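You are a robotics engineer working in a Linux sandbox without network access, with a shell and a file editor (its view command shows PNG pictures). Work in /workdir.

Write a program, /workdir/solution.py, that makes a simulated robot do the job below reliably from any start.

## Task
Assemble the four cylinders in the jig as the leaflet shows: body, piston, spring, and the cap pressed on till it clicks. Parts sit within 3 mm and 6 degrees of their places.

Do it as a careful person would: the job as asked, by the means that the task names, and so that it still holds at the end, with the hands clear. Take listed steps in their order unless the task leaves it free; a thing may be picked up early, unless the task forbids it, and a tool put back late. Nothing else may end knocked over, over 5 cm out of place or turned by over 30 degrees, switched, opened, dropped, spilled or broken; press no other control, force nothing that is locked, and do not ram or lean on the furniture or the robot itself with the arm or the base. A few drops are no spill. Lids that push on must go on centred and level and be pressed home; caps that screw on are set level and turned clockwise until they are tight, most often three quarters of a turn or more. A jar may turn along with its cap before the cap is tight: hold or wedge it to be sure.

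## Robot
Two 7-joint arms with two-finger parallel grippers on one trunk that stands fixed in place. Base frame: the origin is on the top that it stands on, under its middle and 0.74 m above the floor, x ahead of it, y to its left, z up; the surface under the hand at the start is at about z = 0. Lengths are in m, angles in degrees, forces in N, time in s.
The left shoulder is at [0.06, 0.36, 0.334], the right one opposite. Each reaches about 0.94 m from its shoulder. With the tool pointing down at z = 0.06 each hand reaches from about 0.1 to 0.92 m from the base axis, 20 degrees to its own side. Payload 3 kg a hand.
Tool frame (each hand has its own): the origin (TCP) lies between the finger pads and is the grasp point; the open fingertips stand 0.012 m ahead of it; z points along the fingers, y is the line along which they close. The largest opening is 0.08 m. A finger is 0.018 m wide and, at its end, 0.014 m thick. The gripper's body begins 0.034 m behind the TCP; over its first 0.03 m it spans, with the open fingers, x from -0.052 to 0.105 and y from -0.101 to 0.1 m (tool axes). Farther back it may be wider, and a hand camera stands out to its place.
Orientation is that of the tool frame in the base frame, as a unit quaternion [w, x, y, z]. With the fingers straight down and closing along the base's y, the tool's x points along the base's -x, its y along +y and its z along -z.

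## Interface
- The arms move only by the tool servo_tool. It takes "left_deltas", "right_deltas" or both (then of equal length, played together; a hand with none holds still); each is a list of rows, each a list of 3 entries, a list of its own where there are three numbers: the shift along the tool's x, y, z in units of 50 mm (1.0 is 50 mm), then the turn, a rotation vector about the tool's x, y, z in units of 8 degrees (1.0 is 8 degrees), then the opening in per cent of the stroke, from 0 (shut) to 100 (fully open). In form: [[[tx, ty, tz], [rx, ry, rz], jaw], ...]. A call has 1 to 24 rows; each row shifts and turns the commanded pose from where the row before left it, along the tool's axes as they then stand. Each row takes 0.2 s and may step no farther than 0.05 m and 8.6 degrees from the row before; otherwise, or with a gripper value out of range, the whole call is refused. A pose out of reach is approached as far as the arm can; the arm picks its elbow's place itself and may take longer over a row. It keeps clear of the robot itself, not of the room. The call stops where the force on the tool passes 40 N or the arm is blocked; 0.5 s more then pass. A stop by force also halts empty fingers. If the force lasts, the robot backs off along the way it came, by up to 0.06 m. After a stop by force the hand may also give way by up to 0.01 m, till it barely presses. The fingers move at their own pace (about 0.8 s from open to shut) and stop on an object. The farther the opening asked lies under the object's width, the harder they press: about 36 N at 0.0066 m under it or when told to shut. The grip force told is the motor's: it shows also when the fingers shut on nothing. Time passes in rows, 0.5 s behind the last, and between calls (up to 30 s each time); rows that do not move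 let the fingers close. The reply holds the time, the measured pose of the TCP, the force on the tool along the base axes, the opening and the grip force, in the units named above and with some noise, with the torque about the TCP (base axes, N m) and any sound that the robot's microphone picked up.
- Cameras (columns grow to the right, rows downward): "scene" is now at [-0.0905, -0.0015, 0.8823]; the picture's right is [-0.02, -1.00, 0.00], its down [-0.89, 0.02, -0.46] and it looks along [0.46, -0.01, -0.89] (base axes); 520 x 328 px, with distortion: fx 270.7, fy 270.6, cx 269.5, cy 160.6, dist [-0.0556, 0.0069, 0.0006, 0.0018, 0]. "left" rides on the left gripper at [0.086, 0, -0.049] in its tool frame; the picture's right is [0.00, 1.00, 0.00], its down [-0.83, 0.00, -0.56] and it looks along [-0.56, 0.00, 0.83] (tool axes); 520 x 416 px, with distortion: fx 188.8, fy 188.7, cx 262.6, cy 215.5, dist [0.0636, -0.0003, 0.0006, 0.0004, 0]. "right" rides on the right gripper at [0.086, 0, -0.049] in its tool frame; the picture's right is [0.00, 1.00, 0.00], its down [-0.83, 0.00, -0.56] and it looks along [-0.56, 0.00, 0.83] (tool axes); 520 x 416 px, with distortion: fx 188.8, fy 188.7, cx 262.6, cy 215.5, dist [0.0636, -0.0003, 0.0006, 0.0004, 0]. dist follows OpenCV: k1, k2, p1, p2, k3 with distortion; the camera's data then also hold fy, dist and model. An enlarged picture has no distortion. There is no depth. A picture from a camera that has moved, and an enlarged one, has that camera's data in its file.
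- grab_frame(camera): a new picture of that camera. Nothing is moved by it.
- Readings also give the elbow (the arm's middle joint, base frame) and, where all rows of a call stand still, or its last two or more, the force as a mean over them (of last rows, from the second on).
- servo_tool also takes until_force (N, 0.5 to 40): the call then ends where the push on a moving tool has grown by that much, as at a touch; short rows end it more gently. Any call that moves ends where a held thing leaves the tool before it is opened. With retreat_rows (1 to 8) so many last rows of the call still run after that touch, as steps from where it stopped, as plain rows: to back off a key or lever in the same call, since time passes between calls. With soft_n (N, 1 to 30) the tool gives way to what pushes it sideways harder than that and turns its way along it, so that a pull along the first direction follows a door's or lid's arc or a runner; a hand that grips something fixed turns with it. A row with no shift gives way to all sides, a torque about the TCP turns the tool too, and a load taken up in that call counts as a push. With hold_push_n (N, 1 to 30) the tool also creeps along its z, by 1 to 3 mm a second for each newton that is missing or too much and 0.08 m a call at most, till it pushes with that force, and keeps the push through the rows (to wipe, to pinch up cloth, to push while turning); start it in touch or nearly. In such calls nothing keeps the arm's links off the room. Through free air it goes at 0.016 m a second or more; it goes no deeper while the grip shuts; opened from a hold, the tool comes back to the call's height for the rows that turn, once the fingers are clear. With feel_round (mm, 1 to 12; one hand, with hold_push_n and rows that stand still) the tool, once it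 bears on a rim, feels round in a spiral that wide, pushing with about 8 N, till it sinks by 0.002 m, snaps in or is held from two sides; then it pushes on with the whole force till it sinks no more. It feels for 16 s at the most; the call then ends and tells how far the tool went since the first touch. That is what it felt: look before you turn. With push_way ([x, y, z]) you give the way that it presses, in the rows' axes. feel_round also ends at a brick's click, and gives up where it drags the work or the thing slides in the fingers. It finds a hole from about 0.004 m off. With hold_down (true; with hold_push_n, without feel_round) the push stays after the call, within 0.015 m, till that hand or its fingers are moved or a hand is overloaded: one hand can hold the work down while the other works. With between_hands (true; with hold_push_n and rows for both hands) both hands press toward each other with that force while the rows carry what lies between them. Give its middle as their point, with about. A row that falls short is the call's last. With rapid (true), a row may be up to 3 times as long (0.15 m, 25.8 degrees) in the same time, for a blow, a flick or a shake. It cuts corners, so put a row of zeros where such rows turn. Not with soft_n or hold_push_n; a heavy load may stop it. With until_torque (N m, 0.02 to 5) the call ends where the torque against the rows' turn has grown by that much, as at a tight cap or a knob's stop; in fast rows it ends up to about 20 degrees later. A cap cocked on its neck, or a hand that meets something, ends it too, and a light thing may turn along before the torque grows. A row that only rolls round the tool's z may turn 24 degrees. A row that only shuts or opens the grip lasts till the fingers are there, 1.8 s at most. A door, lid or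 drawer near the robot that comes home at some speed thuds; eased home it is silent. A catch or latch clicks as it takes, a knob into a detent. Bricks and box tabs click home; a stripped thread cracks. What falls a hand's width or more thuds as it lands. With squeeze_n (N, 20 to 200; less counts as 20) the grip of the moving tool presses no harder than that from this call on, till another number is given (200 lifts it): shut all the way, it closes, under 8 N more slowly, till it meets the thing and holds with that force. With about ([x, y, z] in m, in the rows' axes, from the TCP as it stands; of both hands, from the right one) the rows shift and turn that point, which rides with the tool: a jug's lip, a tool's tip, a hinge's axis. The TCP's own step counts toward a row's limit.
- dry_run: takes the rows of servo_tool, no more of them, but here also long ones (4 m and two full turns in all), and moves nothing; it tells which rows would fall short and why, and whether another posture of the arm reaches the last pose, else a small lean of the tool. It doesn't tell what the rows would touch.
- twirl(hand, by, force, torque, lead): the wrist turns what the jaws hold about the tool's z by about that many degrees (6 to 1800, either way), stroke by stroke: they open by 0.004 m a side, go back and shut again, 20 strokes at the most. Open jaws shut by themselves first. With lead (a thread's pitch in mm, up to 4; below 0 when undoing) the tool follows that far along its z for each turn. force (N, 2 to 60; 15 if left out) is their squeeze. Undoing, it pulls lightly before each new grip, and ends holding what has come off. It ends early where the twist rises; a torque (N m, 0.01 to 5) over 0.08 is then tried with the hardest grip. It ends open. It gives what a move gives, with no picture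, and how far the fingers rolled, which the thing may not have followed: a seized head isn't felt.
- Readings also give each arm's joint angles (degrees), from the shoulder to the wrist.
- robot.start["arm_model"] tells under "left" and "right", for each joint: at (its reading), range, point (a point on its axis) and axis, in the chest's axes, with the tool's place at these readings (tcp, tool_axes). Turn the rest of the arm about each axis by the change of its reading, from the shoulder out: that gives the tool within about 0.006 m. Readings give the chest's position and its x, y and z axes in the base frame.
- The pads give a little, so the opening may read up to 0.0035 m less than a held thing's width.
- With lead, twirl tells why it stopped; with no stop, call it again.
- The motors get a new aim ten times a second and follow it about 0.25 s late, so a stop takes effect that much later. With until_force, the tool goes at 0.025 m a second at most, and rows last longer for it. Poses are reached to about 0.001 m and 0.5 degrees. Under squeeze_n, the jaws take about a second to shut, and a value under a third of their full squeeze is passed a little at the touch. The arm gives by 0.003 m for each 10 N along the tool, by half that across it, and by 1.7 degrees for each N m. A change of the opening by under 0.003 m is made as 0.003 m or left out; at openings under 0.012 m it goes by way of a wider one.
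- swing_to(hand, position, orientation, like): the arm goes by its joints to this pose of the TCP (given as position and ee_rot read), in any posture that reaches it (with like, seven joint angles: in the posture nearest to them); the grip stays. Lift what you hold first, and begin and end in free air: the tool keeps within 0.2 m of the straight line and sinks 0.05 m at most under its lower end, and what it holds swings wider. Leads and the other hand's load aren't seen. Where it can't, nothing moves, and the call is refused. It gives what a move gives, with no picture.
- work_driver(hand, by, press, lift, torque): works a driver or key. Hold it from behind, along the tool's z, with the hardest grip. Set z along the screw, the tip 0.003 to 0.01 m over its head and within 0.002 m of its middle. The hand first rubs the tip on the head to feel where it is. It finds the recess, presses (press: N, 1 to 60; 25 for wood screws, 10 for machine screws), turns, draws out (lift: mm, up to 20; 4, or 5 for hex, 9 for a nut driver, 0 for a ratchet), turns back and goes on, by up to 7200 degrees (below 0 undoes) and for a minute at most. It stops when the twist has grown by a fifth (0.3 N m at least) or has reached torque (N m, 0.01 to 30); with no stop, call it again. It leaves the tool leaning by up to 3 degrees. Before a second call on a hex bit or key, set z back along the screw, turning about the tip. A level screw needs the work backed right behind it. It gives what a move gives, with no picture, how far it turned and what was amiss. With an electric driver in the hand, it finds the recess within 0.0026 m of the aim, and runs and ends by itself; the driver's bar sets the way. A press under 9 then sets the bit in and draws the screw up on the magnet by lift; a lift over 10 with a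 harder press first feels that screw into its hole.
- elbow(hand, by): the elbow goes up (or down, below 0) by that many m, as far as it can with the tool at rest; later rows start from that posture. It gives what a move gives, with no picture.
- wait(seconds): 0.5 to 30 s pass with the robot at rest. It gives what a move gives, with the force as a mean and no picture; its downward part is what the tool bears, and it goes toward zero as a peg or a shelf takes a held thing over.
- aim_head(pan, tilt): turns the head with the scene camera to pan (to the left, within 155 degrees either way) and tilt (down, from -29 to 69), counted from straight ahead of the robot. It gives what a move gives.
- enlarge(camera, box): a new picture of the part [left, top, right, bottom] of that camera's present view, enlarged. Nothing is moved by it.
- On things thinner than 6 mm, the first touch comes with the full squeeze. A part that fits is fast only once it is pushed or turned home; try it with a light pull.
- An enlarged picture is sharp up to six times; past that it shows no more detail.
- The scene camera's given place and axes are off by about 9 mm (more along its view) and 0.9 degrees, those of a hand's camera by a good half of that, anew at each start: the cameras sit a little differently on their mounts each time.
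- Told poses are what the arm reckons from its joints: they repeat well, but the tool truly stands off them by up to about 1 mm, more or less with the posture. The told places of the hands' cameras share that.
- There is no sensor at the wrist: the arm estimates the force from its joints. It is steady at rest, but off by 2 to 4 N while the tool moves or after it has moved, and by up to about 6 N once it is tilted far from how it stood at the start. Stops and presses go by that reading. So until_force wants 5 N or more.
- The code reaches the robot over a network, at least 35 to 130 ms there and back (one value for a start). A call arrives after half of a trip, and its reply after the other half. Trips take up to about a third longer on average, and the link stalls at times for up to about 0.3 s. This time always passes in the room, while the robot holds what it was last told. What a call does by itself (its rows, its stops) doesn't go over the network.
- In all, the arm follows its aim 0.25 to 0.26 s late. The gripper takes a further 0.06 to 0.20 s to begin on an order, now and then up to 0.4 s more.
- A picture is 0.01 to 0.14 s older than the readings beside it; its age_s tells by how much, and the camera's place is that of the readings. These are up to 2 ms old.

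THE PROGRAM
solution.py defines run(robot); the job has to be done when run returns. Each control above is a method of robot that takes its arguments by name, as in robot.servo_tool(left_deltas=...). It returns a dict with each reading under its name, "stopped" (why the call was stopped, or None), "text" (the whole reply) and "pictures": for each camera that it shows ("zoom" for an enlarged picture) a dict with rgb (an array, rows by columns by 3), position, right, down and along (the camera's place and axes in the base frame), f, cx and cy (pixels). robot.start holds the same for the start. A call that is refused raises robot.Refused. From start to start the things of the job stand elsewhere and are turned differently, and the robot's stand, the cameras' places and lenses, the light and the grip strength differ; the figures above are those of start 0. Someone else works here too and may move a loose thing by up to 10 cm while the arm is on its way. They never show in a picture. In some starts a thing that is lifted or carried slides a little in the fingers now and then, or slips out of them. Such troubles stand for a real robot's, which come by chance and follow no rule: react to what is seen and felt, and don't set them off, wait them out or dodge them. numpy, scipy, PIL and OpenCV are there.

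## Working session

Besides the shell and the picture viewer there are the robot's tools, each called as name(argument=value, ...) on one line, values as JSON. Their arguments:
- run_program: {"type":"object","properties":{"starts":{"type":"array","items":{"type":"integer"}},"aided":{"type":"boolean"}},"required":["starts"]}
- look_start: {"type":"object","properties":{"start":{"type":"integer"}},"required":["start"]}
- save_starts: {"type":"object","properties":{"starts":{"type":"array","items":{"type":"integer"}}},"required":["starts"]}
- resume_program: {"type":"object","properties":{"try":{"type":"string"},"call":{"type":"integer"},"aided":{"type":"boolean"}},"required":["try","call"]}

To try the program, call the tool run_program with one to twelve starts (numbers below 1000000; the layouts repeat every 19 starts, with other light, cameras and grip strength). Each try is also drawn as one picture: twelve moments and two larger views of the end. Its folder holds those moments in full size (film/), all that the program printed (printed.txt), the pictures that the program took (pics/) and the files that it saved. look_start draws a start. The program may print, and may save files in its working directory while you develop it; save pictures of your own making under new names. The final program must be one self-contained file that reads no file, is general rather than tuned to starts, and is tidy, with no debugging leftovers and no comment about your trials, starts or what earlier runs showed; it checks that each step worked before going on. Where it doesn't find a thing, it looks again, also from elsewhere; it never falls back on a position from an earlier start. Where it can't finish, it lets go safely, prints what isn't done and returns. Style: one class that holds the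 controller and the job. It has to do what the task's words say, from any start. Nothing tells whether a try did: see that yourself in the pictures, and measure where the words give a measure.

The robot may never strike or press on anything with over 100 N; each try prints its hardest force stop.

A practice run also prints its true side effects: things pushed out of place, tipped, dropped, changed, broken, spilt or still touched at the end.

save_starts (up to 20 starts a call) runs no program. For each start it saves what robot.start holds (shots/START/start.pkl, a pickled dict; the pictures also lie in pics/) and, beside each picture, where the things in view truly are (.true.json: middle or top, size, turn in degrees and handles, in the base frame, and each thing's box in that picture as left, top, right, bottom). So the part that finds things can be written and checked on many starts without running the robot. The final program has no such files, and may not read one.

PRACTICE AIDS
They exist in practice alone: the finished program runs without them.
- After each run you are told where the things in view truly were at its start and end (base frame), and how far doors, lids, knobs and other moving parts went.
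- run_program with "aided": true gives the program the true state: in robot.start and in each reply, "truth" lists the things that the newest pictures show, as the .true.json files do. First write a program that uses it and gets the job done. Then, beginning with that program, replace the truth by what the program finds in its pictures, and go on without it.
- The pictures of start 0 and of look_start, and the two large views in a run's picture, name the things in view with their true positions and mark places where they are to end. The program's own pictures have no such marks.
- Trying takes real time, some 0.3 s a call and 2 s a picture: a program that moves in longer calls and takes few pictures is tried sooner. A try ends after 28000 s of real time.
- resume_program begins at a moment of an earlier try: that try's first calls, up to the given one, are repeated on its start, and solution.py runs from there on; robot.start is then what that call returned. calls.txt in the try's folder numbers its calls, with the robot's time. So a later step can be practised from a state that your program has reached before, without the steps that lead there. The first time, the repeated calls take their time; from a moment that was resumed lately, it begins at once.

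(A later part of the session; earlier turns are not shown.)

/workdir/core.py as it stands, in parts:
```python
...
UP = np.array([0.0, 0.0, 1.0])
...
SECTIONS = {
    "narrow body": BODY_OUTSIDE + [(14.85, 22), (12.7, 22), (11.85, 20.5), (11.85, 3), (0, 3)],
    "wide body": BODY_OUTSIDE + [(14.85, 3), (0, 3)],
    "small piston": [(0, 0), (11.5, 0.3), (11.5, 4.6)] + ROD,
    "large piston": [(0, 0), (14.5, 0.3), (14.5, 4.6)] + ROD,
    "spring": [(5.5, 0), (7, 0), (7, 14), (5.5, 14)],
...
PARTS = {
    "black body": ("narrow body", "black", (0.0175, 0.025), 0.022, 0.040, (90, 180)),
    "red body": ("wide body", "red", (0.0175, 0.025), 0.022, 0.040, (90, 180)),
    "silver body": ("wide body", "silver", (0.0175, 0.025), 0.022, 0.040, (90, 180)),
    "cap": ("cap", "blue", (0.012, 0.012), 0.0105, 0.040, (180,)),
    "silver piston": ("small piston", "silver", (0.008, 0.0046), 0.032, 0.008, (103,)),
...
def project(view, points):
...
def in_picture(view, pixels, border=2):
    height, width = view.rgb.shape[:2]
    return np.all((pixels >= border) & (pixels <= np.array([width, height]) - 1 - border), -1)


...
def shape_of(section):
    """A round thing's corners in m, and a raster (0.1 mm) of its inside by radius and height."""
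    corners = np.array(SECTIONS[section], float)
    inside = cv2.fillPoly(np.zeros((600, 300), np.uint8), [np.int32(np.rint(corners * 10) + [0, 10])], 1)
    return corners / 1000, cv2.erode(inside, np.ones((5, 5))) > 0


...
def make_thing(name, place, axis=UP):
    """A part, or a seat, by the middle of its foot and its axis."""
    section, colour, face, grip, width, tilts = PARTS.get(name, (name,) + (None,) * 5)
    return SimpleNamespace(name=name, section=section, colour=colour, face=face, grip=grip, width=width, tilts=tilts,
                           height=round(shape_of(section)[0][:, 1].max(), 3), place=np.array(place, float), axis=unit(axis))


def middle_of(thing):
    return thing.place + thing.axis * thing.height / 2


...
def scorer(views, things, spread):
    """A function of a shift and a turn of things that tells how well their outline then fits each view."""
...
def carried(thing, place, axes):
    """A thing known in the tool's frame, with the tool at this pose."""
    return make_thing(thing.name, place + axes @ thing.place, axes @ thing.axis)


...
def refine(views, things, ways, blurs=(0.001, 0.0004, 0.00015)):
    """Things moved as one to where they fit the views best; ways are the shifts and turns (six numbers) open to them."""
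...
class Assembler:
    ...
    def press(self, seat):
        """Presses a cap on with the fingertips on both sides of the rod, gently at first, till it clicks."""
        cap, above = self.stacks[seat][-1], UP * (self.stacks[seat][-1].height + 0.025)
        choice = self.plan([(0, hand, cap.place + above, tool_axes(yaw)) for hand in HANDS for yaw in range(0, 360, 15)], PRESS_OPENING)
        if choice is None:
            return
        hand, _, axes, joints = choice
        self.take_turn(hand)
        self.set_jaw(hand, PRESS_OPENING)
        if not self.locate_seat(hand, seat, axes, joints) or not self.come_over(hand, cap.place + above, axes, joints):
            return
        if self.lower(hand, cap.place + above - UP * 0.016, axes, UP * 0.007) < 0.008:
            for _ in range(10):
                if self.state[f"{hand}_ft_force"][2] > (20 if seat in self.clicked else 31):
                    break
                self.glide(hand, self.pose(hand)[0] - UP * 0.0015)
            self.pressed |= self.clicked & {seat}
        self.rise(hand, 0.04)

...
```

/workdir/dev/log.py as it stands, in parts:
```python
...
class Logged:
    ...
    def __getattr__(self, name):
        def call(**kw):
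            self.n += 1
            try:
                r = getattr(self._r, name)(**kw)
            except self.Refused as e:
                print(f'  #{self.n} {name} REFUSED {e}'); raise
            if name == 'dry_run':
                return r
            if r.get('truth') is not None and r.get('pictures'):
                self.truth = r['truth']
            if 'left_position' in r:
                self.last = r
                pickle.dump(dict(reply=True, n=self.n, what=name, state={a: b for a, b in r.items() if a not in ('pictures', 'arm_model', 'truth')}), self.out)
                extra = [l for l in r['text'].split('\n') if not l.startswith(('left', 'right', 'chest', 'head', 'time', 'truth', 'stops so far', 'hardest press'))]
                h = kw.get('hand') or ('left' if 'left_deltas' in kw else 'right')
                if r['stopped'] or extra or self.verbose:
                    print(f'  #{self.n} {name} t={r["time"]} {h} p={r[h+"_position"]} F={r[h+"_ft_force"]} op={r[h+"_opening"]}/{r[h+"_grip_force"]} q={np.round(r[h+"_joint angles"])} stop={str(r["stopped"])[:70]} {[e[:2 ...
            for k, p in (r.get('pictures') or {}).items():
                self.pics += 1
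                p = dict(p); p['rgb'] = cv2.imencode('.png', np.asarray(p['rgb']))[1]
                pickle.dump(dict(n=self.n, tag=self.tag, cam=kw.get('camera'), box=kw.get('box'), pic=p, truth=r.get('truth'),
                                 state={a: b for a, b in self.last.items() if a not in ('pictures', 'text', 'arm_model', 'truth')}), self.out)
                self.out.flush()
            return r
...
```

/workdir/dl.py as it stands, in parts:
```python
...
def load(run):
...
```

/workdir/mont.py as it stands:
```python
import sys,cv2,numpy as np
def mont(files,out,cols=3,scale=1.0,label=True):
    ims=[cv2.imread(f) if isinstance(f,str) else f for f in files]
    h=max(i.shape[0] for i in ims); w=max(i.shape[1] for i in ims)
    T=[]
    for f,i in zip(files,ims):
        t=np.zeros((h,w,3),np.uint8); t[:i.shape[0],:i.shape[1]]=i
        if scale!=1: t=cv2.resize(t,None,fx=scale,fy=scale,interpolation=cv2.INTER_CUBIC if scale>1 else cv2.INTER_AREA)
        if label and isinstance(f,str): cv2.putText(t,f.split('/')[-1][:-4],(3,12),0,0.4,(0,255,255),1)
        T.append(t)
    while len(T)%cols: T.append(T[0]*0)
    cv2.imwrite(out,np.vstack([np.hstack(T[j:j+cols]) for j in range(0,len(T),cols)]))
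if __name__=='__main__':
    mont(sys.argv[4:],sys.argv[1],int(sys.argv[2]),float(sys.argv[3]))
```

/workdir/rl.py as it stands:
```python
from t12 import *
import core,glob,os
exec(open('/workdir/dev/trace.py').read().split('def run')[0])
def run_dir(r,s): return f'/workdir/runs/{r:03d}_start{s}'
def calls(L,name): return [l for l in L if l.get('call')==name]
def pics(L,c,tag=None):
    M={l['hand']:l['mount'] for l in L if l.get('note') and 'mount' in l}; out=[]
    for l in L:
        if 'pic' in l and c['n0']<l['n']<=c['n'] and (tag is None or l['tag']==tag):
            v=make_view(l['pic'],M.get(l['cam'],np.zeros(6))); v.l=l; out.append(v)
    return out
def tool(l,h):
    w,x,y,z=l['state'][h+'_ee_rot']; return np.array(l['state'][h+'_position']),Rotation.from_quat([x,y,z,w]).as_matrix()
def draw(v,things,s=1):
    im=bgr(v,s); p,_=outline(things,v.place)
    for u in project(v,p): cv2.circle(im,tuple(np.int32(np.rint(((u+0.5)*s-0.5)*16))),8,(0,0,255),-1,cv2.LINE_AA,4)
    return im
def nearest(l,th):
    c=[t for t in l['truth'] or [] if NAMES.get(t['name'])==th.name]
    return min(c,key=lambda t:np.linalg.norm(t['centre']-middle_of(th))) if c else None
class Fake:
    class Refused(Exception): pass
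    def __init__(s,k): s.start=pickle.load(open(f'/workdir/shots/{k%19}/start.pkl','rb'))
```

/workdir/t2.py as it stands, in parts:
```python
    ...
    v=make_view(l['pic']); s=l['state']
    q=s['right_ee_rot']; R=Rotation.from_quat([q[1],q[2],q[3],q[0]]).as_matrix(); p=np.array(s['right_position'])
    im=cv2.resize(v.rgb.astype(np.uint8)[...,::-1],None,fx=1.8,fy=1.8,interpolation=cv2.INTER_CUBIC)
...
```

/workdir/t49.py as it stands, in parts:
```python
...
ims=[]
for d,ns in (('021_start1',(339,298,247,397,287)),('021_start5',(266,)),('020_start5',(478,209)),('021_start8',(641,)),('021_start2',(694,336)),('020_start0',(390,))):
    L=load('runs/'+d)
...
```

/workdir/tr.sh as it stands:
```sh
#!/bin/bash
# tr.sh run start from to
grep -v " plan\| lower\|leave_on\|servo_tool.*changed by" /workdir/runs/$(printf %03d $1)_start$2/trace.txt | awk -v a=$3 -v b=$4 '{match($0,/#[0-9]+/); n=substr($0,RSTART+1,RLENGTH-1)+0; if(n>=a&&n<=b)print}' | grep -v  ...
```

```bash
cd /workdir && F="grep -v measure.*body\|^#.*add_part"; ./tr.sh 21 5 205 232 200 | $F;echo; ./tr.sh 21 5 326 410 200 | $F; echo; ./tr.sh 21 5 480 560 200 | $F;  echo; ./tr.sh 21 8 705 722 200 | $F; echo;  ./tr.sh 21 1 308 445 200 | $F
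```

```text
    #209-212 t=295 measure[left, [<black piston [284.7, -261.8, 3.9] UP>], 0.0180, -120.0000] -> [<black piston [284.6, -261.1, 3.9] UP>] | off truth [0.6, -0.1, -0.6] tilt 0
    #212-218 t=306 grip[<black piston [284.6, -261.1, 3.9] UP>, left, [284.6, -261.1, 41.9], R(yaw -75 tilt 0)] -> None held None holds False
  #218-226 t=312 search_near[left, black piston, [284.7, -261.8, 3.9]] -> None <black piston [464.8, -262.3, 3.4] UP> <black piston [323.8, -275.5, 2.5] UP>
    #228-230 t=318 measure[left, [<black piston [323.8, -275.5, 2.5] UP>], 0.0180, 15.0000] -> [<black piston [323.2, -274.9, 2.5] UP>] | off truth [0.2, 0.1, -2.0] tilt 0
    #230-235 t=327 grip[<black piston [323.2, -274.9, 2.5] UP>, left, [323.2, -274.9, 40.5], R(yaw 0 tilt 0)] -> None held <black piston [0.1, 0.1, 37.3] ax[-0.01, -0.0, -1.0]> holds True

    #328-330 t=479 measure[right, [<spring [372.0, -323.2, 7.0] ax[0.14, 0.99, 0.0]>], 0.0180, 82.0011] -> [<spring [375.1, -322.5, 7.0] ax[0.1, 0.99, 0.0]>] | off truth [1.8, 0.5, 0.0] tilt 90
    #330-336 t=488 grip[<spring [375.1, -322.5, 7.0] ax[0.1, 0.99, 0.0]>, right, [375.8, -315.5, 16.4], R(yaw 84 tilt 42)] -> None held <spring [-1.4, -0.0, 17.5] ax[-0.75, 0.0, -0.67]> holds True
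  #336-343 t=502 put_down[right] -> None
    #347-349 t=514 measure[left, [<spring [466.0, -150.6, 0.0] UP>], 0.0180, -0.0000] -> [<spring [464.7, -154.7, 0.0] UP>] | off truth [0.7, 0.3, 0.0] tilt 180
    #349-354 t=524 grip[<spring [464.7, -154.7, 0.0] UP>, left, [464.7, -154.7, 13.5], R(yaw 15 tilt 0)] -> None held <spring [-0.1, -0.0, 14.0] ax[-0.0, 0.01, -1.0]> holds True
  #354-361 t=533 insert[left, 2] -> True
    #368-370 t=549 measure[right, [<spring [569.4, -363.8, 7.0] ax[1.0, 0.0, 0.0]>], 0.0180, 15.0011] -> [<spring [569.5, -362.5, 7.0] ax[1.0, -0.07, 0.0]>] | off truth [1.5, 2.0, 0.0] tilt 90
    #370-377 t=564 grip[<spring [569.5, -362.5, 7.0] ax[1.0, -0.07, 0.0]>, right, [573.6, -363.5, 16.4], R(yaw -169 tilt 42)] -> None held <spring [1.6, 1.8, 14.9] ax[-0.72, -0.25, -0.65]> holds True
  #379 swing_to REFUSED it found no way there; nothing moved
  #377-385 t=581 put_down[right] -> None
    #389-391 t=594 measure[left, [<spring [487.2, -160.1, 0.0] UP>], 0.0180, -0.0000] -> [<spring [482.2, -160.2, 0.0] UP>] | off truth [0.2, -0.2, 0.0] tilt 180
    #391-396 t=604 grip[<spring [482.2, -160.2, 0.0] UP>, left, [482.2, -160.2, 13.5], R(yaw -15 tilt 0)] -> None held <spring [0.2, 0.0, 13.9] ax[-0.0, -0.0, -1.0]> holds True
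  #396-403 t=613 insert[left, 3] -> True
    #407-411 t=623 measure[left, [<cap [316.4, -390.7, 6.8] UP>], 0.0180, -45.0000] -> [<cap [315.7, -389.8, 6.8] UP>] | off truth [-0.3, 0.2, 2.8] tilt 0

    #485-487 t=750 measure[right, [<cap [452.2, -387.4, 4.9] UP>], 0.0180, -75.0000] -> [<cap [452.6, -387.9, 4.9] UP>] | off truth [0.6, -0.9, 0.9] tilt 0
    #487-492 t=760 grip[<cap [452.6, -387.9, 4.9] UP>, right, [452.6, -387.9, 21.4], R(yaw -105 tilt 0)] -> None held <cap [-0.1, 0.0, 16.6] ax[0.0, 0.0, -1.0]> holds True
  #492-531 t=800 insert[right, 2] -> False
  #531-537 t=814 put_down[right] -> None
    #539-541 t=818 measure[right, [<cap [182.1, 2.7, 0.0] UP>], 0.0180, 30.0000] -> [<cap [180.4, -2.1, 0.0] UP>] | off truth [0.4, -0.1, 0.0] tilt 0
    #541-548 t=835 grip[<cap [180.4, -2.1, 0.0] UP>, right, [180.4, -2.1, 16.5], R(yaw -120 tilt 0)] -> None held <cap [-0.7, -0.0, 17.3] ax[-0.0, 0.0, -1.0]> holds True
  #548-557 t=852 insert[right, 2] -> True
#560-576 t=878 press[2] -> None stacks [4, 4, 4, 3] clicked [0, 1, 2]

    #708-712 t=950 measure[left, [<cap [405.2, -359.6, 3.5] UP>], 0.0180, -120.0000] -> [<cap [404.4, -361.0, 3.5] UP>] | off truth [-0.6, 0.0, -0.5] tilt 0
    #712-717 t=959 grip[<cap [404.4, -361.0, 3.5] UP>, left, [404.4, -361.0, 21.3], R(yaw -135 tilt -10)] -> None held None holds False
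  #717-726 t=969 search_near[left, cap, [405.2, -359.6, 3.5]] -> None <cap [472.3, -372.3, 4.1] UP> <cap [375.7, -351.4, 4.9] UP>

    #309-313 t=474 measure[left, [<spring [141.1, -227.7, 7.0] ax[-0.47, 0.88, 0.0]>], 0.0180, -76.9989] -> [<spring [140.5, -225.9, 7.0] ax[-0.5, 0.87, 0.0]>] | off truth [1.0, 1.1, 0.0] tilt 90
    #313-320 t=491 grip[<spring [140.5, -225.9, 7.0] ax[-0.5, 0.87, 0.0]>, left, [136.2, -217.0, 16.4], R(yaw 105 tilt 42)] -> None held <spring [2.0, -1.8, 14.0] ax[-0.72, 0.26, -0.64]> holds True
  #320-326 t=508 put_down[left] -> None
    #328-332 t=517 measure[left, [<spring [176.8, -26.5, 0.0] UP>], 0.0180, -75.0000] -> [<spring [179.0, -22.9, 0.0] UP>] | off truth [-0.0, 0.1, 0.0] tilt 0
    #332-337 t=527 grip[<spring [179.0, -22.9, 0.0] UP>, left, [179.0, -22.9, 13.5], R(yaw -90 tilt 0)] -> None held <spring [0.1, -0.0, 14.0] ax[-0.0, 0.0, -1.0]> holds True
  #337-344 t=537 insert[left, 2] -> True
    #350-352 t=554 measure[right, [<spring [396.6, -348.4, 7.0] ax[0.14, 0.99, 0.0]>], 0.0180, 82.0011] -> [<spring [395.2, -348.2, 7.0] ax[0.17, 0.98, 0.0]>] | off truth [1.4, 1.7, 0.0] tilt 90
    #352-357 t=568 grip[<spring [395.2, -348.2, 7.0] ax[0.17, 0.98, 0.0]>, right, [395.2, -348.2, 15.9], R(yaw 80 tilt -20)] -> None held <spring [-10.1, -0.0, 12.8] ax[0.94, 0.0, -0.34]> holds True
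  #357-364 t=582 put_down[right] -> None
    #367-370 t=599 measure[left, [<spring [500.3, -235.7, 0.0] UP>], 0.0180, -105.0000] -> [<spring [500.4, -239.7, 0.0] UP>] | off truth [0.4, 0.3, 0.0] tilt 0
    #370-375 t=609 grip[<spring [500.4, -239.7, 0.0] UP>, left, [500.4, -239.7, 13.5], R(yaw -120 tilt 0)] -> None held <spring [-0.1, 0.0, 13.6] ax[0.0, -0.0, -1.0]> holds True
  #375-382 t=621 insert[left, 3] -> True
    #386-390 t=634 measure[left, [<cap [251.6, -275.6, 4.0] UP>], 0.0180, -120.0000] -> [<cap [252.2, -275.5, 4.0] UP>] | off truth [0.2, -0.5, -0.0] tilt 0
    #390-395 t=644 grip[<cap [252.2, -275.5, 4.0] UP>, left, [252.2, -275.5, 23.4], R(yaw -45 tilt 30)] -> None held <cap [-9.9, 0.0, 16.5] ax[0.5, -0.0, -0.86]> holds True
  #395-402 t=657 insert[left, 0] -> True
  #407-409 t=670 measure[right, [<cap [299.1, 181.5, 37.0] UP>], 0.0060, 30.0000] -> [<cap [298.4, 181.3, 37.0] UP>] | off truth [0.4, -0.7, 0.0] tilt 0
#405-420 t=682 press[0] -> None stacks [4, 3, 3, 3] clicked [0]
    #423-426 t=699 measure[left, [<cap [319.6, -278.5, 3.9] UP>], 0.0180, -90.0000] -> [<cap [320.1, -278.2, 3.9] UP>] | off truth [0.1, -0.2, -0.1] tilt 0
    #426-432 t=711 grip[<cap [320.1, -278.2, 3.9] UP>, left, [320.1, -278.2, 22.3], R(yaw -135 tilt 15)] -> None held None holds False
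  #432-441 t=721 search_near[left, cap, [319.6, -278.5, 3.9]] -> None <cap [387.7, -281.3, 3.9] UP> <cap [183.7, -272.6, 4.4] UP> <cap [257.9, -268.4, 4.1] UP>
    #442-444 t=725 measure[left, [<cap [257.9, -268.4, 4.1] UP>], 0.0180, -90.0000] -> [<cap [257.4, -268.5, 4.1] UP>] | off truth [0.4, -0.5, 0.1] tilt 0
    #444-449 t=736 grip[<cap [257.4, -268.5, 4.1] UP>, left, [257.4, -268.5, 22.0], R(yaw -90 tilt -10)] -> None held <cap [2.8, 0.0, 17.3] ax[-0.17, -0.0, -0.98]> holds True
```

```bash
cd /workdir && awk '{match($0,/#[0-9]+/); n=substr($0,RSTART+1,RLENGTH-1)+0; if(n>=492&&n<=531||n>=548&&n<=557)print}' runs/021_start5/trace.txt | grep -v servo_tool | sed 's/cpu[0-9.]* //' | cut -c1-260; cat > t52.py <<'E'
from rl import *
from mont import mont
L=load('runs/'+sys.argv[1]); ims=[]; lo,hi=int(sys.argv[2]),int(sys.argv[3])
for c in calls(L,'line_up'):
    if lo<=c['n']<=hi:
        h,seat=c['args']
        for v in pics(L,c):
            th=carried(c['held'][h],*tool(v.l,h)); below=c['stacks'][seat][:2] or [c['seats'][seat]]
            im=draw(v,[th]+below); cv2.putText(im,str(c['n']),(3,14),0,0.5,(0,255,255),1); ims.append(im)
mont(ims[:2]+ims[-1:],'v/a.png',3,0.85)
E
python3 t52.py 021_start5 492 557
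```

```text
    #492-494 t=762 measure[right, [<silver body [298.9, -54.0, 14.0] ax[0.0, 0.0, 1.0]>, <black piston [298.9, -54.0, 17.0] ax[0.0, 0.0, 1.0]>], 0.0060, -45.0000, q[57, 13, -4, 157, 5, 11, 94]] -> [<silver body [299.2, -54.8, 14.0] ax[0.0, 0.0, 1.0]>, <black p
    #495-496 t=763 line_up -> [299.1, -54.9, 14.0] held <cap [-4.7, 0.2, 20.4] ax[0.04, 0.0, -1.0]> holds True | off truth [2.8, -3.2, -2.6] tilt 0 was <cap [-0.1, 0.0, 16.6] ax[0.0, 0.0, -1.0]> shift [-0.0, -0.0, -0.0]
    #497-499 t=768 lower -> 0.0183 F=[-2.4, 0.0, 3.3]
    #500-501 t=769 line_up -> [299.3, -54.7, 14.0] held <cap [-4.7, 0.3, 20.5] ax[0.04, 0.0, -1.0]> holds True | off truth [3.7, -3.2, -3.3] tilt 2 was <cap [-4.7, 0.2, 20.4] ax[0.04, 0.0, -1.0]> shift [0.1, 0.1, 0.0]
    #502-504 t=773 lower -> 0.0182 F=[-2.9, 0.1, 2.6]
    #505-506 t=774 line_up -> [299.3, -54.7, 14.0] held <cap [-4.7, 0.5, 20.2] ax[0.04, 0.0, -1.0]> holds True | off truth [3.1, -3.6, -2.1] tilt 2 was <cap [-4.7, 0.3, 20.5] ax[0.04, 0.0, -1.0]> shift [0.2, 0.2, -0.0]
    #507-509 t=778 lower -> 0.0185 F=[-3.1, -1.0, 2.7]
    #510-511 t=779 line_up -> [299.3, -54.7, 14.0] held <cap [-4.7, 0.3, 20.5] ax[0.04, 0.0, -1.0]> holds True | off truth [3.7, -3.6, -3.1] tilt 2 was <cap [-4.7, 0.5, 20.2] ax[0.04, 0.0, -1.0]> shift [0.1, 0.1, 0.0]
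    #512-514 t=783 lower -> 0.0182 F=[-1.3, 0.3, 2.0]
    #515-516 t=784 line_up -> [299.4, -54.6, 14.0] held <cap [-4.7, 0.2, 20.6] ax[0.04, 0.0, -1.0]> holds True | off truth [3.8, -3.6, -2.5] tilt 2 was <cap [-4.7, 0.3, 20.5] ax[0.04, 0.0, -1.0]> shift [0.2, 0.2, -0.0]
    #517-519 t=788 lower -> 0.0184 F=[-2.5, 1.0, 2.7]
    #520-521 t=788 line_up -> [299.4, -54.6, 14.0] held <cap [-4.7, 0.3, 20.2] ax[0.04, 0.0, -1.0]> holds True | off truth [3.1, -3.1, -3.1] tilt 2 was <cap [-4.7, 0.2, 20.6] ax[0.04, 0.0, -1.0]> shift [0.2, 0.2, -0.0]
    #522-524 t=793 lower -> 0.0186 F=[-2.4, 1.2, 3.1]
    #525-526 t=794 line_up -> [299.3, -54.7, 14.0] held <cap [-4.7, 0.1, 20.4] ax[0.04, 0.0, -1.0]> holds True | off truth [3.4, -3.2, -2.9] tilt 2 was <cap [-4.7, 0.3, 20.2] ax[0.04, 0.0, -1.0]> shift [0.1, 0.1, -0.0]
    #527-529 t=798 lower -> 0.0185 F=[-2.9, -0.8, 2.9]
  #492-531 t=800 insert[right, 2] -> False
  #531-537 t=814 put_down[right] -> None
    #548-552 t=841 measure[right, [<silver body [299.2, -54.8, 14.0] ax[0.0, 0.0, 1.0]>, <black piston [299.2, -54.8, 17.0] ax[0.0, 0.0, 1.0]>], 0.0060, -150.0005, q[51, 12, 1, 157, -1, 11, -157]] -> [<silver body [298.7, -54.8, 14.0] ax[0.0, 0.0, 1.0]>, <blac
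    #553-554 t=845 line_up -> [298.7, -54.9, 14.0] held <cap [-0.7, 1.3, 17.4] ax[-0.0, 0.0, -1.0]> holds True | off truth [1.2, -0.6, 0.1] tilt 0 was <cap [-0.7, -0.0, 17.3] ax[-0.0, 0.0, -1.0]> shift [0.0, -0.1, 0.0]
    #555-557 t=852 lower -> 0.0022 F=[-1.8, 0.7, 5.0]
  #548-557 t=852 insert[right, 2] -> True
  #557-560 t=854 leave_on[right, 2] -> None
```

View /workdir/v/a.png

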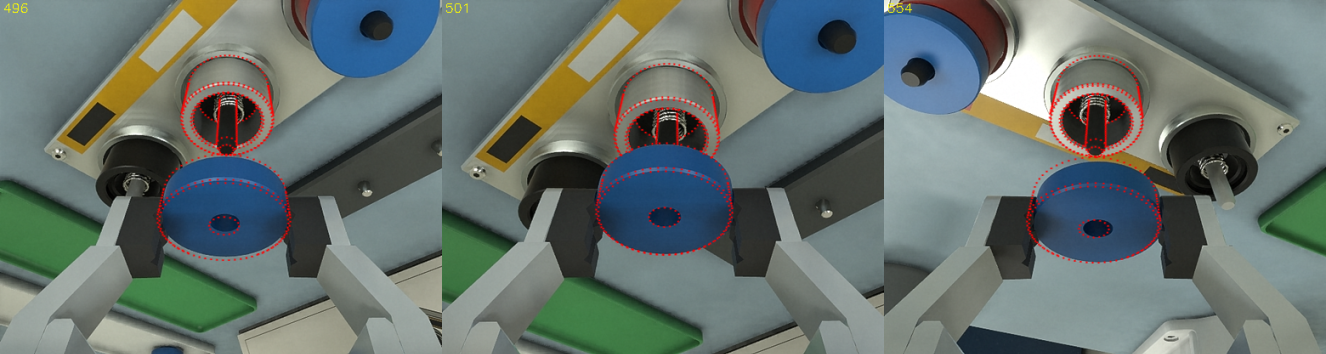

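```bash
cd /workdir && cat > t53.py <<'E'
from rl import *
import core
from mont import mont
D=[]
for d in glob.glob('runs/02[01]_*'):
    L=load(d); seen=set()
    for ci in calls(L,'insert'):
        cs=[c for c in calls(L,'line_up') if ci['n0']<c['n']<=ci['n']][:1]
        for c in cs:
            h,seat=c['args']
            for v in pics(L,c):
                th=carried(c['held'][h],*tool(v.l,h)); D.append((d[-8:],c['n'],v,th,tool(v.l,h),v.l['state'][h+'_opening'],nearest(v.l,th),c['held'][h]))
pickle.dump(D,open('cache/held.pkl','wb'))
for name in PARTS:
    E=[x for x in D if x[3].name==name]; print(name,len(E),'opening',np.round(np.percentile([x[5] for x in E],[0,50,100]),4),E[0][6] and E[0][6]['size'])
E=[x for x in D if x[3].name=='cap']
ims=[]
for x in E[:40:7]:
    v,th=x[2:4]; u=project(v,middle_of(th)); im=draw(v,refine([v],[th],np.array([[*x[4][1][:,1],0,0,0],[*UP,0,0,0]])),2); ims.append(cv2.getRectSubPix(im,(400,340),(float(u[0]*2),float(u[1]*2))))
mont(ims,'v/a.png',3)
E
python3 t53.py
```

```text
black body 16 opening [0.0382 0.0389 0.0394] [0.04, 0.04, 0.025]
red body 8 opening [0.0382 0.0389 0.0393] [0.04, 0.04, 0.025]
silver body 8 opening [0.0382 0.0392 0.0394] [0.04, 0.04, 0.025]
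cap 39 opening [0.0378 0.0386 0.0391] [0.04, 0.04, 0.012]
silver piston 16 opening [0.0066 0.0069 0.007 ] [0.023, 0.023, 0.039]
black piston 15 opening [0.0066 0.0069 0.0071] [0.029, 0.029, 0.039]
spring 29 opening [0.0124 0.0129 0.0133] [0.014, 0.014, 0.014]
```

View /workdir/v/a.png

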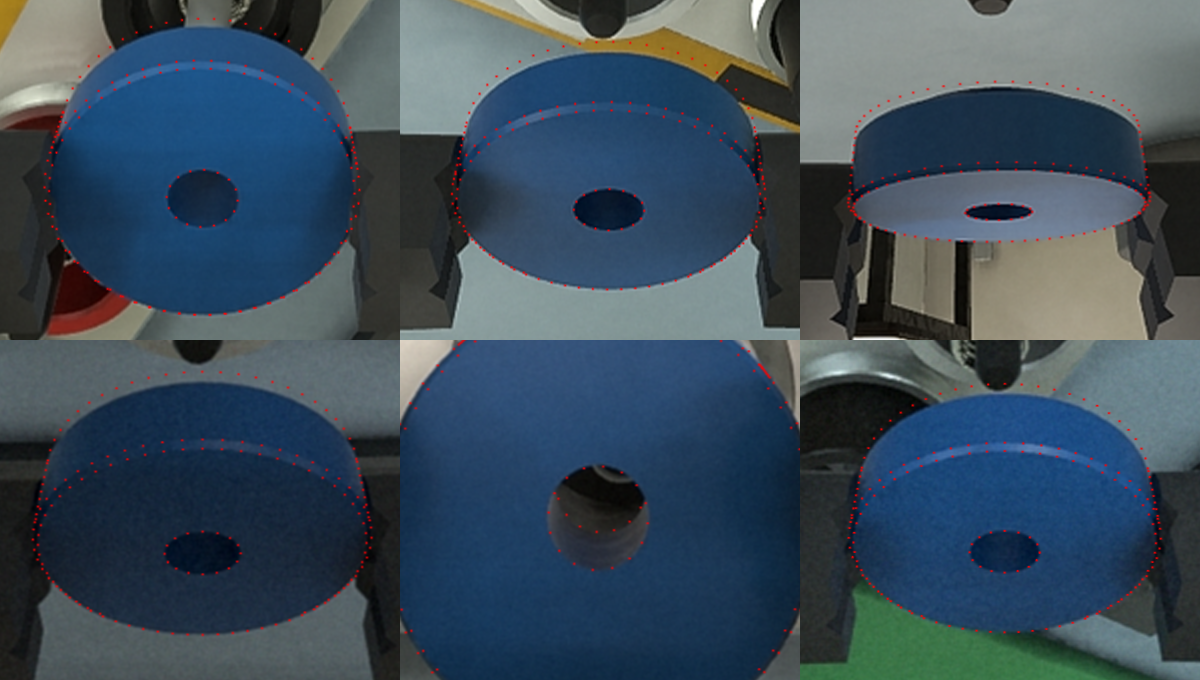

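```bash
cd /workdir && cat > t54.py <<'E'
from rl import *
import core
D=pickle.load(open('cache/held.pkl','rb'))
def total(E,name,sec):
    core.SECTIONS[name]=sec; core.shape_of.cache_clear(); o=[]
    for x in E:
        v,th=x[2:4]; th=make_thing(th.name,th.place,th.axis); a=x[4][1][:,1]
        f=refine([v],[th],np.array([[*a,0,0,0],[*UP,0,0,0],[*np.cross(a,UP),0,0,0]]),(0.0005,0.00015)); o.append((scorer([v],f,0.00015)()[0],(f[0].place-th.place)[2]*1e3,(f[0].place-th.place)@np.cross(a,UP)*1e3))
    o=np.array(o); return np.round(o.mean(0),3),np.round(o.std(0),2)
E=[x for x in D if x[3].name=='cap'][::2]
for h,c,r in [(2,0.6,4.5),(3,0.6,4.5),(3.5,.6,4.5),(4,.6,4.5),(4.5,.6,4.5),(4,.4,4.5),(4,.8,4.5),(4,.6,4.3),(4,.6,4.7)]:
    print(h,c,r,*total(E,'cap',[(r,0),(14.6,0),(14.6,h),(20,h),(20,12-c),(20-c-0.1,12),(r,12)]))
E
python3 t54.py
```

```text
2 0.6 4.5 [ 0.55  -1.375  1.252] [0.03 1.23 1.49]
3 0.6 4.5 [ 0.598 -0.669  0.671] [0.08 1.72 0.58]
3.5 0.6 4.5 [ 0.628 -0.567  0.425] [0.1  1.65 0.52]
4 0.6 4.5 [ 0.613 -0.457  0.162] [0.1  1.61 0.52]
4.5 0.6 4.5 [ 0.562 -0.47   0.178] [0.09 1.29 0.66]
4 0.4 4.5 [ 0.602 -0.723  0.416] [0.1  1.56 0.53]
4 0.8 4.5 [ 0.583 -0.216 -0.008] [0.1  1.4  0.63]
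4 0.6 4.3 [ 0.602 -0.439  0.148] [0.1  1.58 0.52]
4 0.6 4.7 [ 0.605 -0.469  0.176] [0.1  1.61 0.53]
```

```bash
cd /workdir && cat > t55.py <<'E'
from rl import *
from mont import mont
ims=[]
for d in ('021_start1','021_start5'):
    L=load('runs/'+d)
    for c in calls(L,'line_up')+calls(L,'leave_on'):
        h,seat=c['args']
        if c['held'][h] and c['held'][h].name=='cap':
            for v in pics(L,c):
                for k in range(seat+(c['call']=='leave_on')):
                    p=c['seats'][k].place+UP*0.025; e=v.place-p; el=np.degrees(np.arctan2(e[2],np.hypot(*e[:2])))
                    if in_picture(v,project(v,p),50) and el<50:
                        u=project(v,p); r=int(0.03*v.focal[0]/np.linalg.norm(e)); im=cv2.resize(cv2.getRectSubPix(bgr(v),(2*r,2*r),(float(u[0]),float(u[1]))),(300,300),interpolation=cv2.INTER_CUBIC)
                        cv2.putText(im,f"{d[-1]} {v.l['n']} seat{k} {'pressed' if k<seat else 'loose'} el{el:.0f}",(3,14),0,0.5,(0,255,255),1); ims.append((el,k<seat,im))
a=sorted([x for x in ims if x[1]],key=lambda x:x[0])[:4]+sorted([x for x in ims if not x[1]],key=lambda x:x[0])[:4]
mont([x[2] for x in a],'v/a.png',4)
L=load('runs/021_start1')
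for c in calls(L,'press')[:2]:
    for l in L:
        if l.get('reply') and c['n0']+3<l['n']<=c['n']:
            s=l['state']; h='right' if s['right_position'][2]<s['left_position'][2] else 'left'; print(l['n'],s[h+'_position'],s[h+'_ft_force'],[x for x in s['text'].split('\n') if 'heard' in x])
E
python3 t55.py
```

```text
410 [0.2981, 0.1805, 0.0947] [-0.7, -0.2, -1.5] []
411 [0.2987, 0.1814, 0.0639] [-0.7, 0.0, -0.7] []
412 [0.2987, 0.1816, 0.0618] [0.4, -2.1, 0.1] ['heard: snap']
413 [0.2987, 0.1817, 0.0617] [0.4, -2.2, 1.8] []
414 [0.2988, 0.1819, 0.0617] [-0.1, -3.6, 6.1] []
415 [0.2987, 0.1819, 0.0617] [0.9, -2.0, 7.8] []
416 [0.2987, 0.1821, 0.0616] [-0.3, -3.3, 12.5] []
417 [0.2987, 0.1823, 0.0616] [-2.3, -4.4, 14.9] []
418 [0.2987, 0.1824, 0.0615] [-3.1, -6.2, 19.5] []
419 [0.2987, 0.1825, 0.0615] [-3.7, -7.5, 21.9] []
420 [0.2985, 0.1817, 0.0915] [-0.3, 1.2, -1.7] []
465 [0.4838, 0.3603, 0.5596] [0.1, 1.4, 0.1] []
466 [0.3272, 0.1548, 0.1868] [-0.2, 0.9, -2.5] []
467 [0.2602, 0.182, 0.1419] [-0.3, 0.2, -2.2] []
469 [0.2988, 0.1131, 0.0938] [-0.7, 0.0, -2.4] []
470 [0.2978, 0.115, 0.0651] [1.9, 0.8, -4.1] []
471 [0.2983, 0.1142, 0.062] [0.1, 2.9, -0.8] []
472 [0.2984, 0.1144, 0.0619] [-0.3, 2.5, 1.5] []
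473 [0.2983, 0.1144, 0.0617] [1.0, 2.9, 6.6] []
474 [0.2984, 0.1145, 0.0617] [-1.1, 2.4, 8.0] []
475 [0.2985, 0.1147, 0.0611] [-0.6, 1.2, 13.4] []
476 [0.298, 0.1148, 0.0605] [-0.6, -0.1, 13.6] ['heard: snap']
477 [0.2981, 0.1149, 0.0605] [-2.4, -1.0, 16.7] []
478 [0.2981, 0.115, 0.0604] [-3.4, -2.8, 21.8] []
479 [0.2974, 0.1137, 0.0911] [2.2, -0.3, -1.4] []
```

View /workdir/v/a.png

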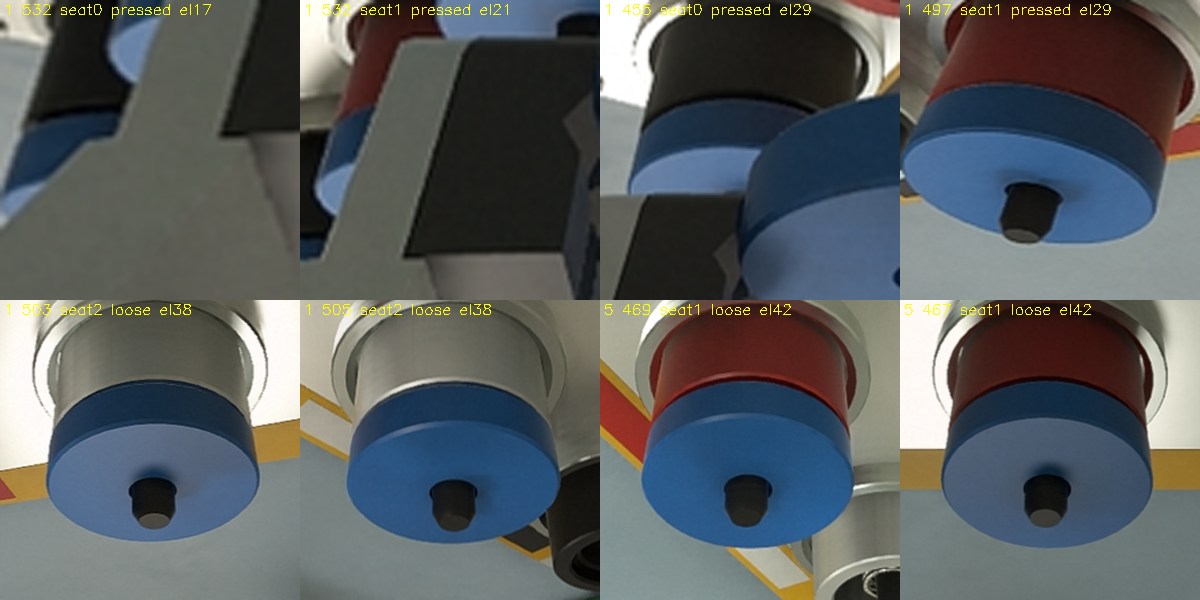

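```bash
cd /workdir && cat >> t54.py <<'E'
E
python3 - <<'E'
s=open('/workdir/t54.py').read()
s=s[:s.index("for h,c,r in")]+'''
for sec in ([(19.4,3.1),(20,3.7),(20,11.4),(19.3,12)],[(20,3.7),(20,11.4),(19.3,12)],[(19.8,3.7),(19.8,11.4),(19.2,12)],[(20,3.7),(20,11.3),(19.2,12)],[(19.9,3.7),(19.9,11.3),(19.3,12)]):
    print(sec,*total(E,'cap',[(4.5,0),(14.6,0),(14.6,sec[0][1])]+sec+[(4.5,12)]))
for name in PARTS:
    sec=PARTS[name][0]; print(name,*total([x for x in D if x[3].name==name],sec,core.SECTIONS[sec]))
'''
open('/workdir/t54.py','w').write(s)
E
python3 t54.py
```

```text
[(19.4, 3.1), (20, 3.7), (20, 11.4), (19.3, 12)] [ 0.641 -0.541  0.358] [0.09 1.49 0.59]
[(20, 3.7), (20, 11.4), (19.3, 12)] [ 0.626 -0.525  0.33 ] [0.1  1.6  0.52]
[(19.8, 3.7), (19.8, 11.4), (19.2, 12)] [ 0.632 -0.394  0.386] [0.1  0.78 2.72]
[(20, 3.7), (20, 11.3), (19.2, 12)] [ 0.614 -0.381  0.202] [0.1  1.56 0.51]
[(19.9, 3.7), (19.9, 11.3), (19.3, 12)] [ 0.631 -0.349  0.159] [0.1  1.54 0.51]
black body [ 0.617 -0.209  0.688] [0.08 0.64 0.62]
red body [ 0.663 -0.503  0.722] [0.04 1.43 0.9 ]
silver body [ 0.613 -0.27   0.702] [0.06 0.61 0.37]
cap [ 0.65  -0.404  0.11 ] [0.08 1.18 0.51]
silver piston [ 0.488 -0.276  0.35 ] [0.08 0.81 0.64]
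black piston [ 0.584 -0.794  0.905] [0.05 1.38 0.63]
spring [ 0.384 -4.329  5.174] [0.05 3.58 3.45]
```

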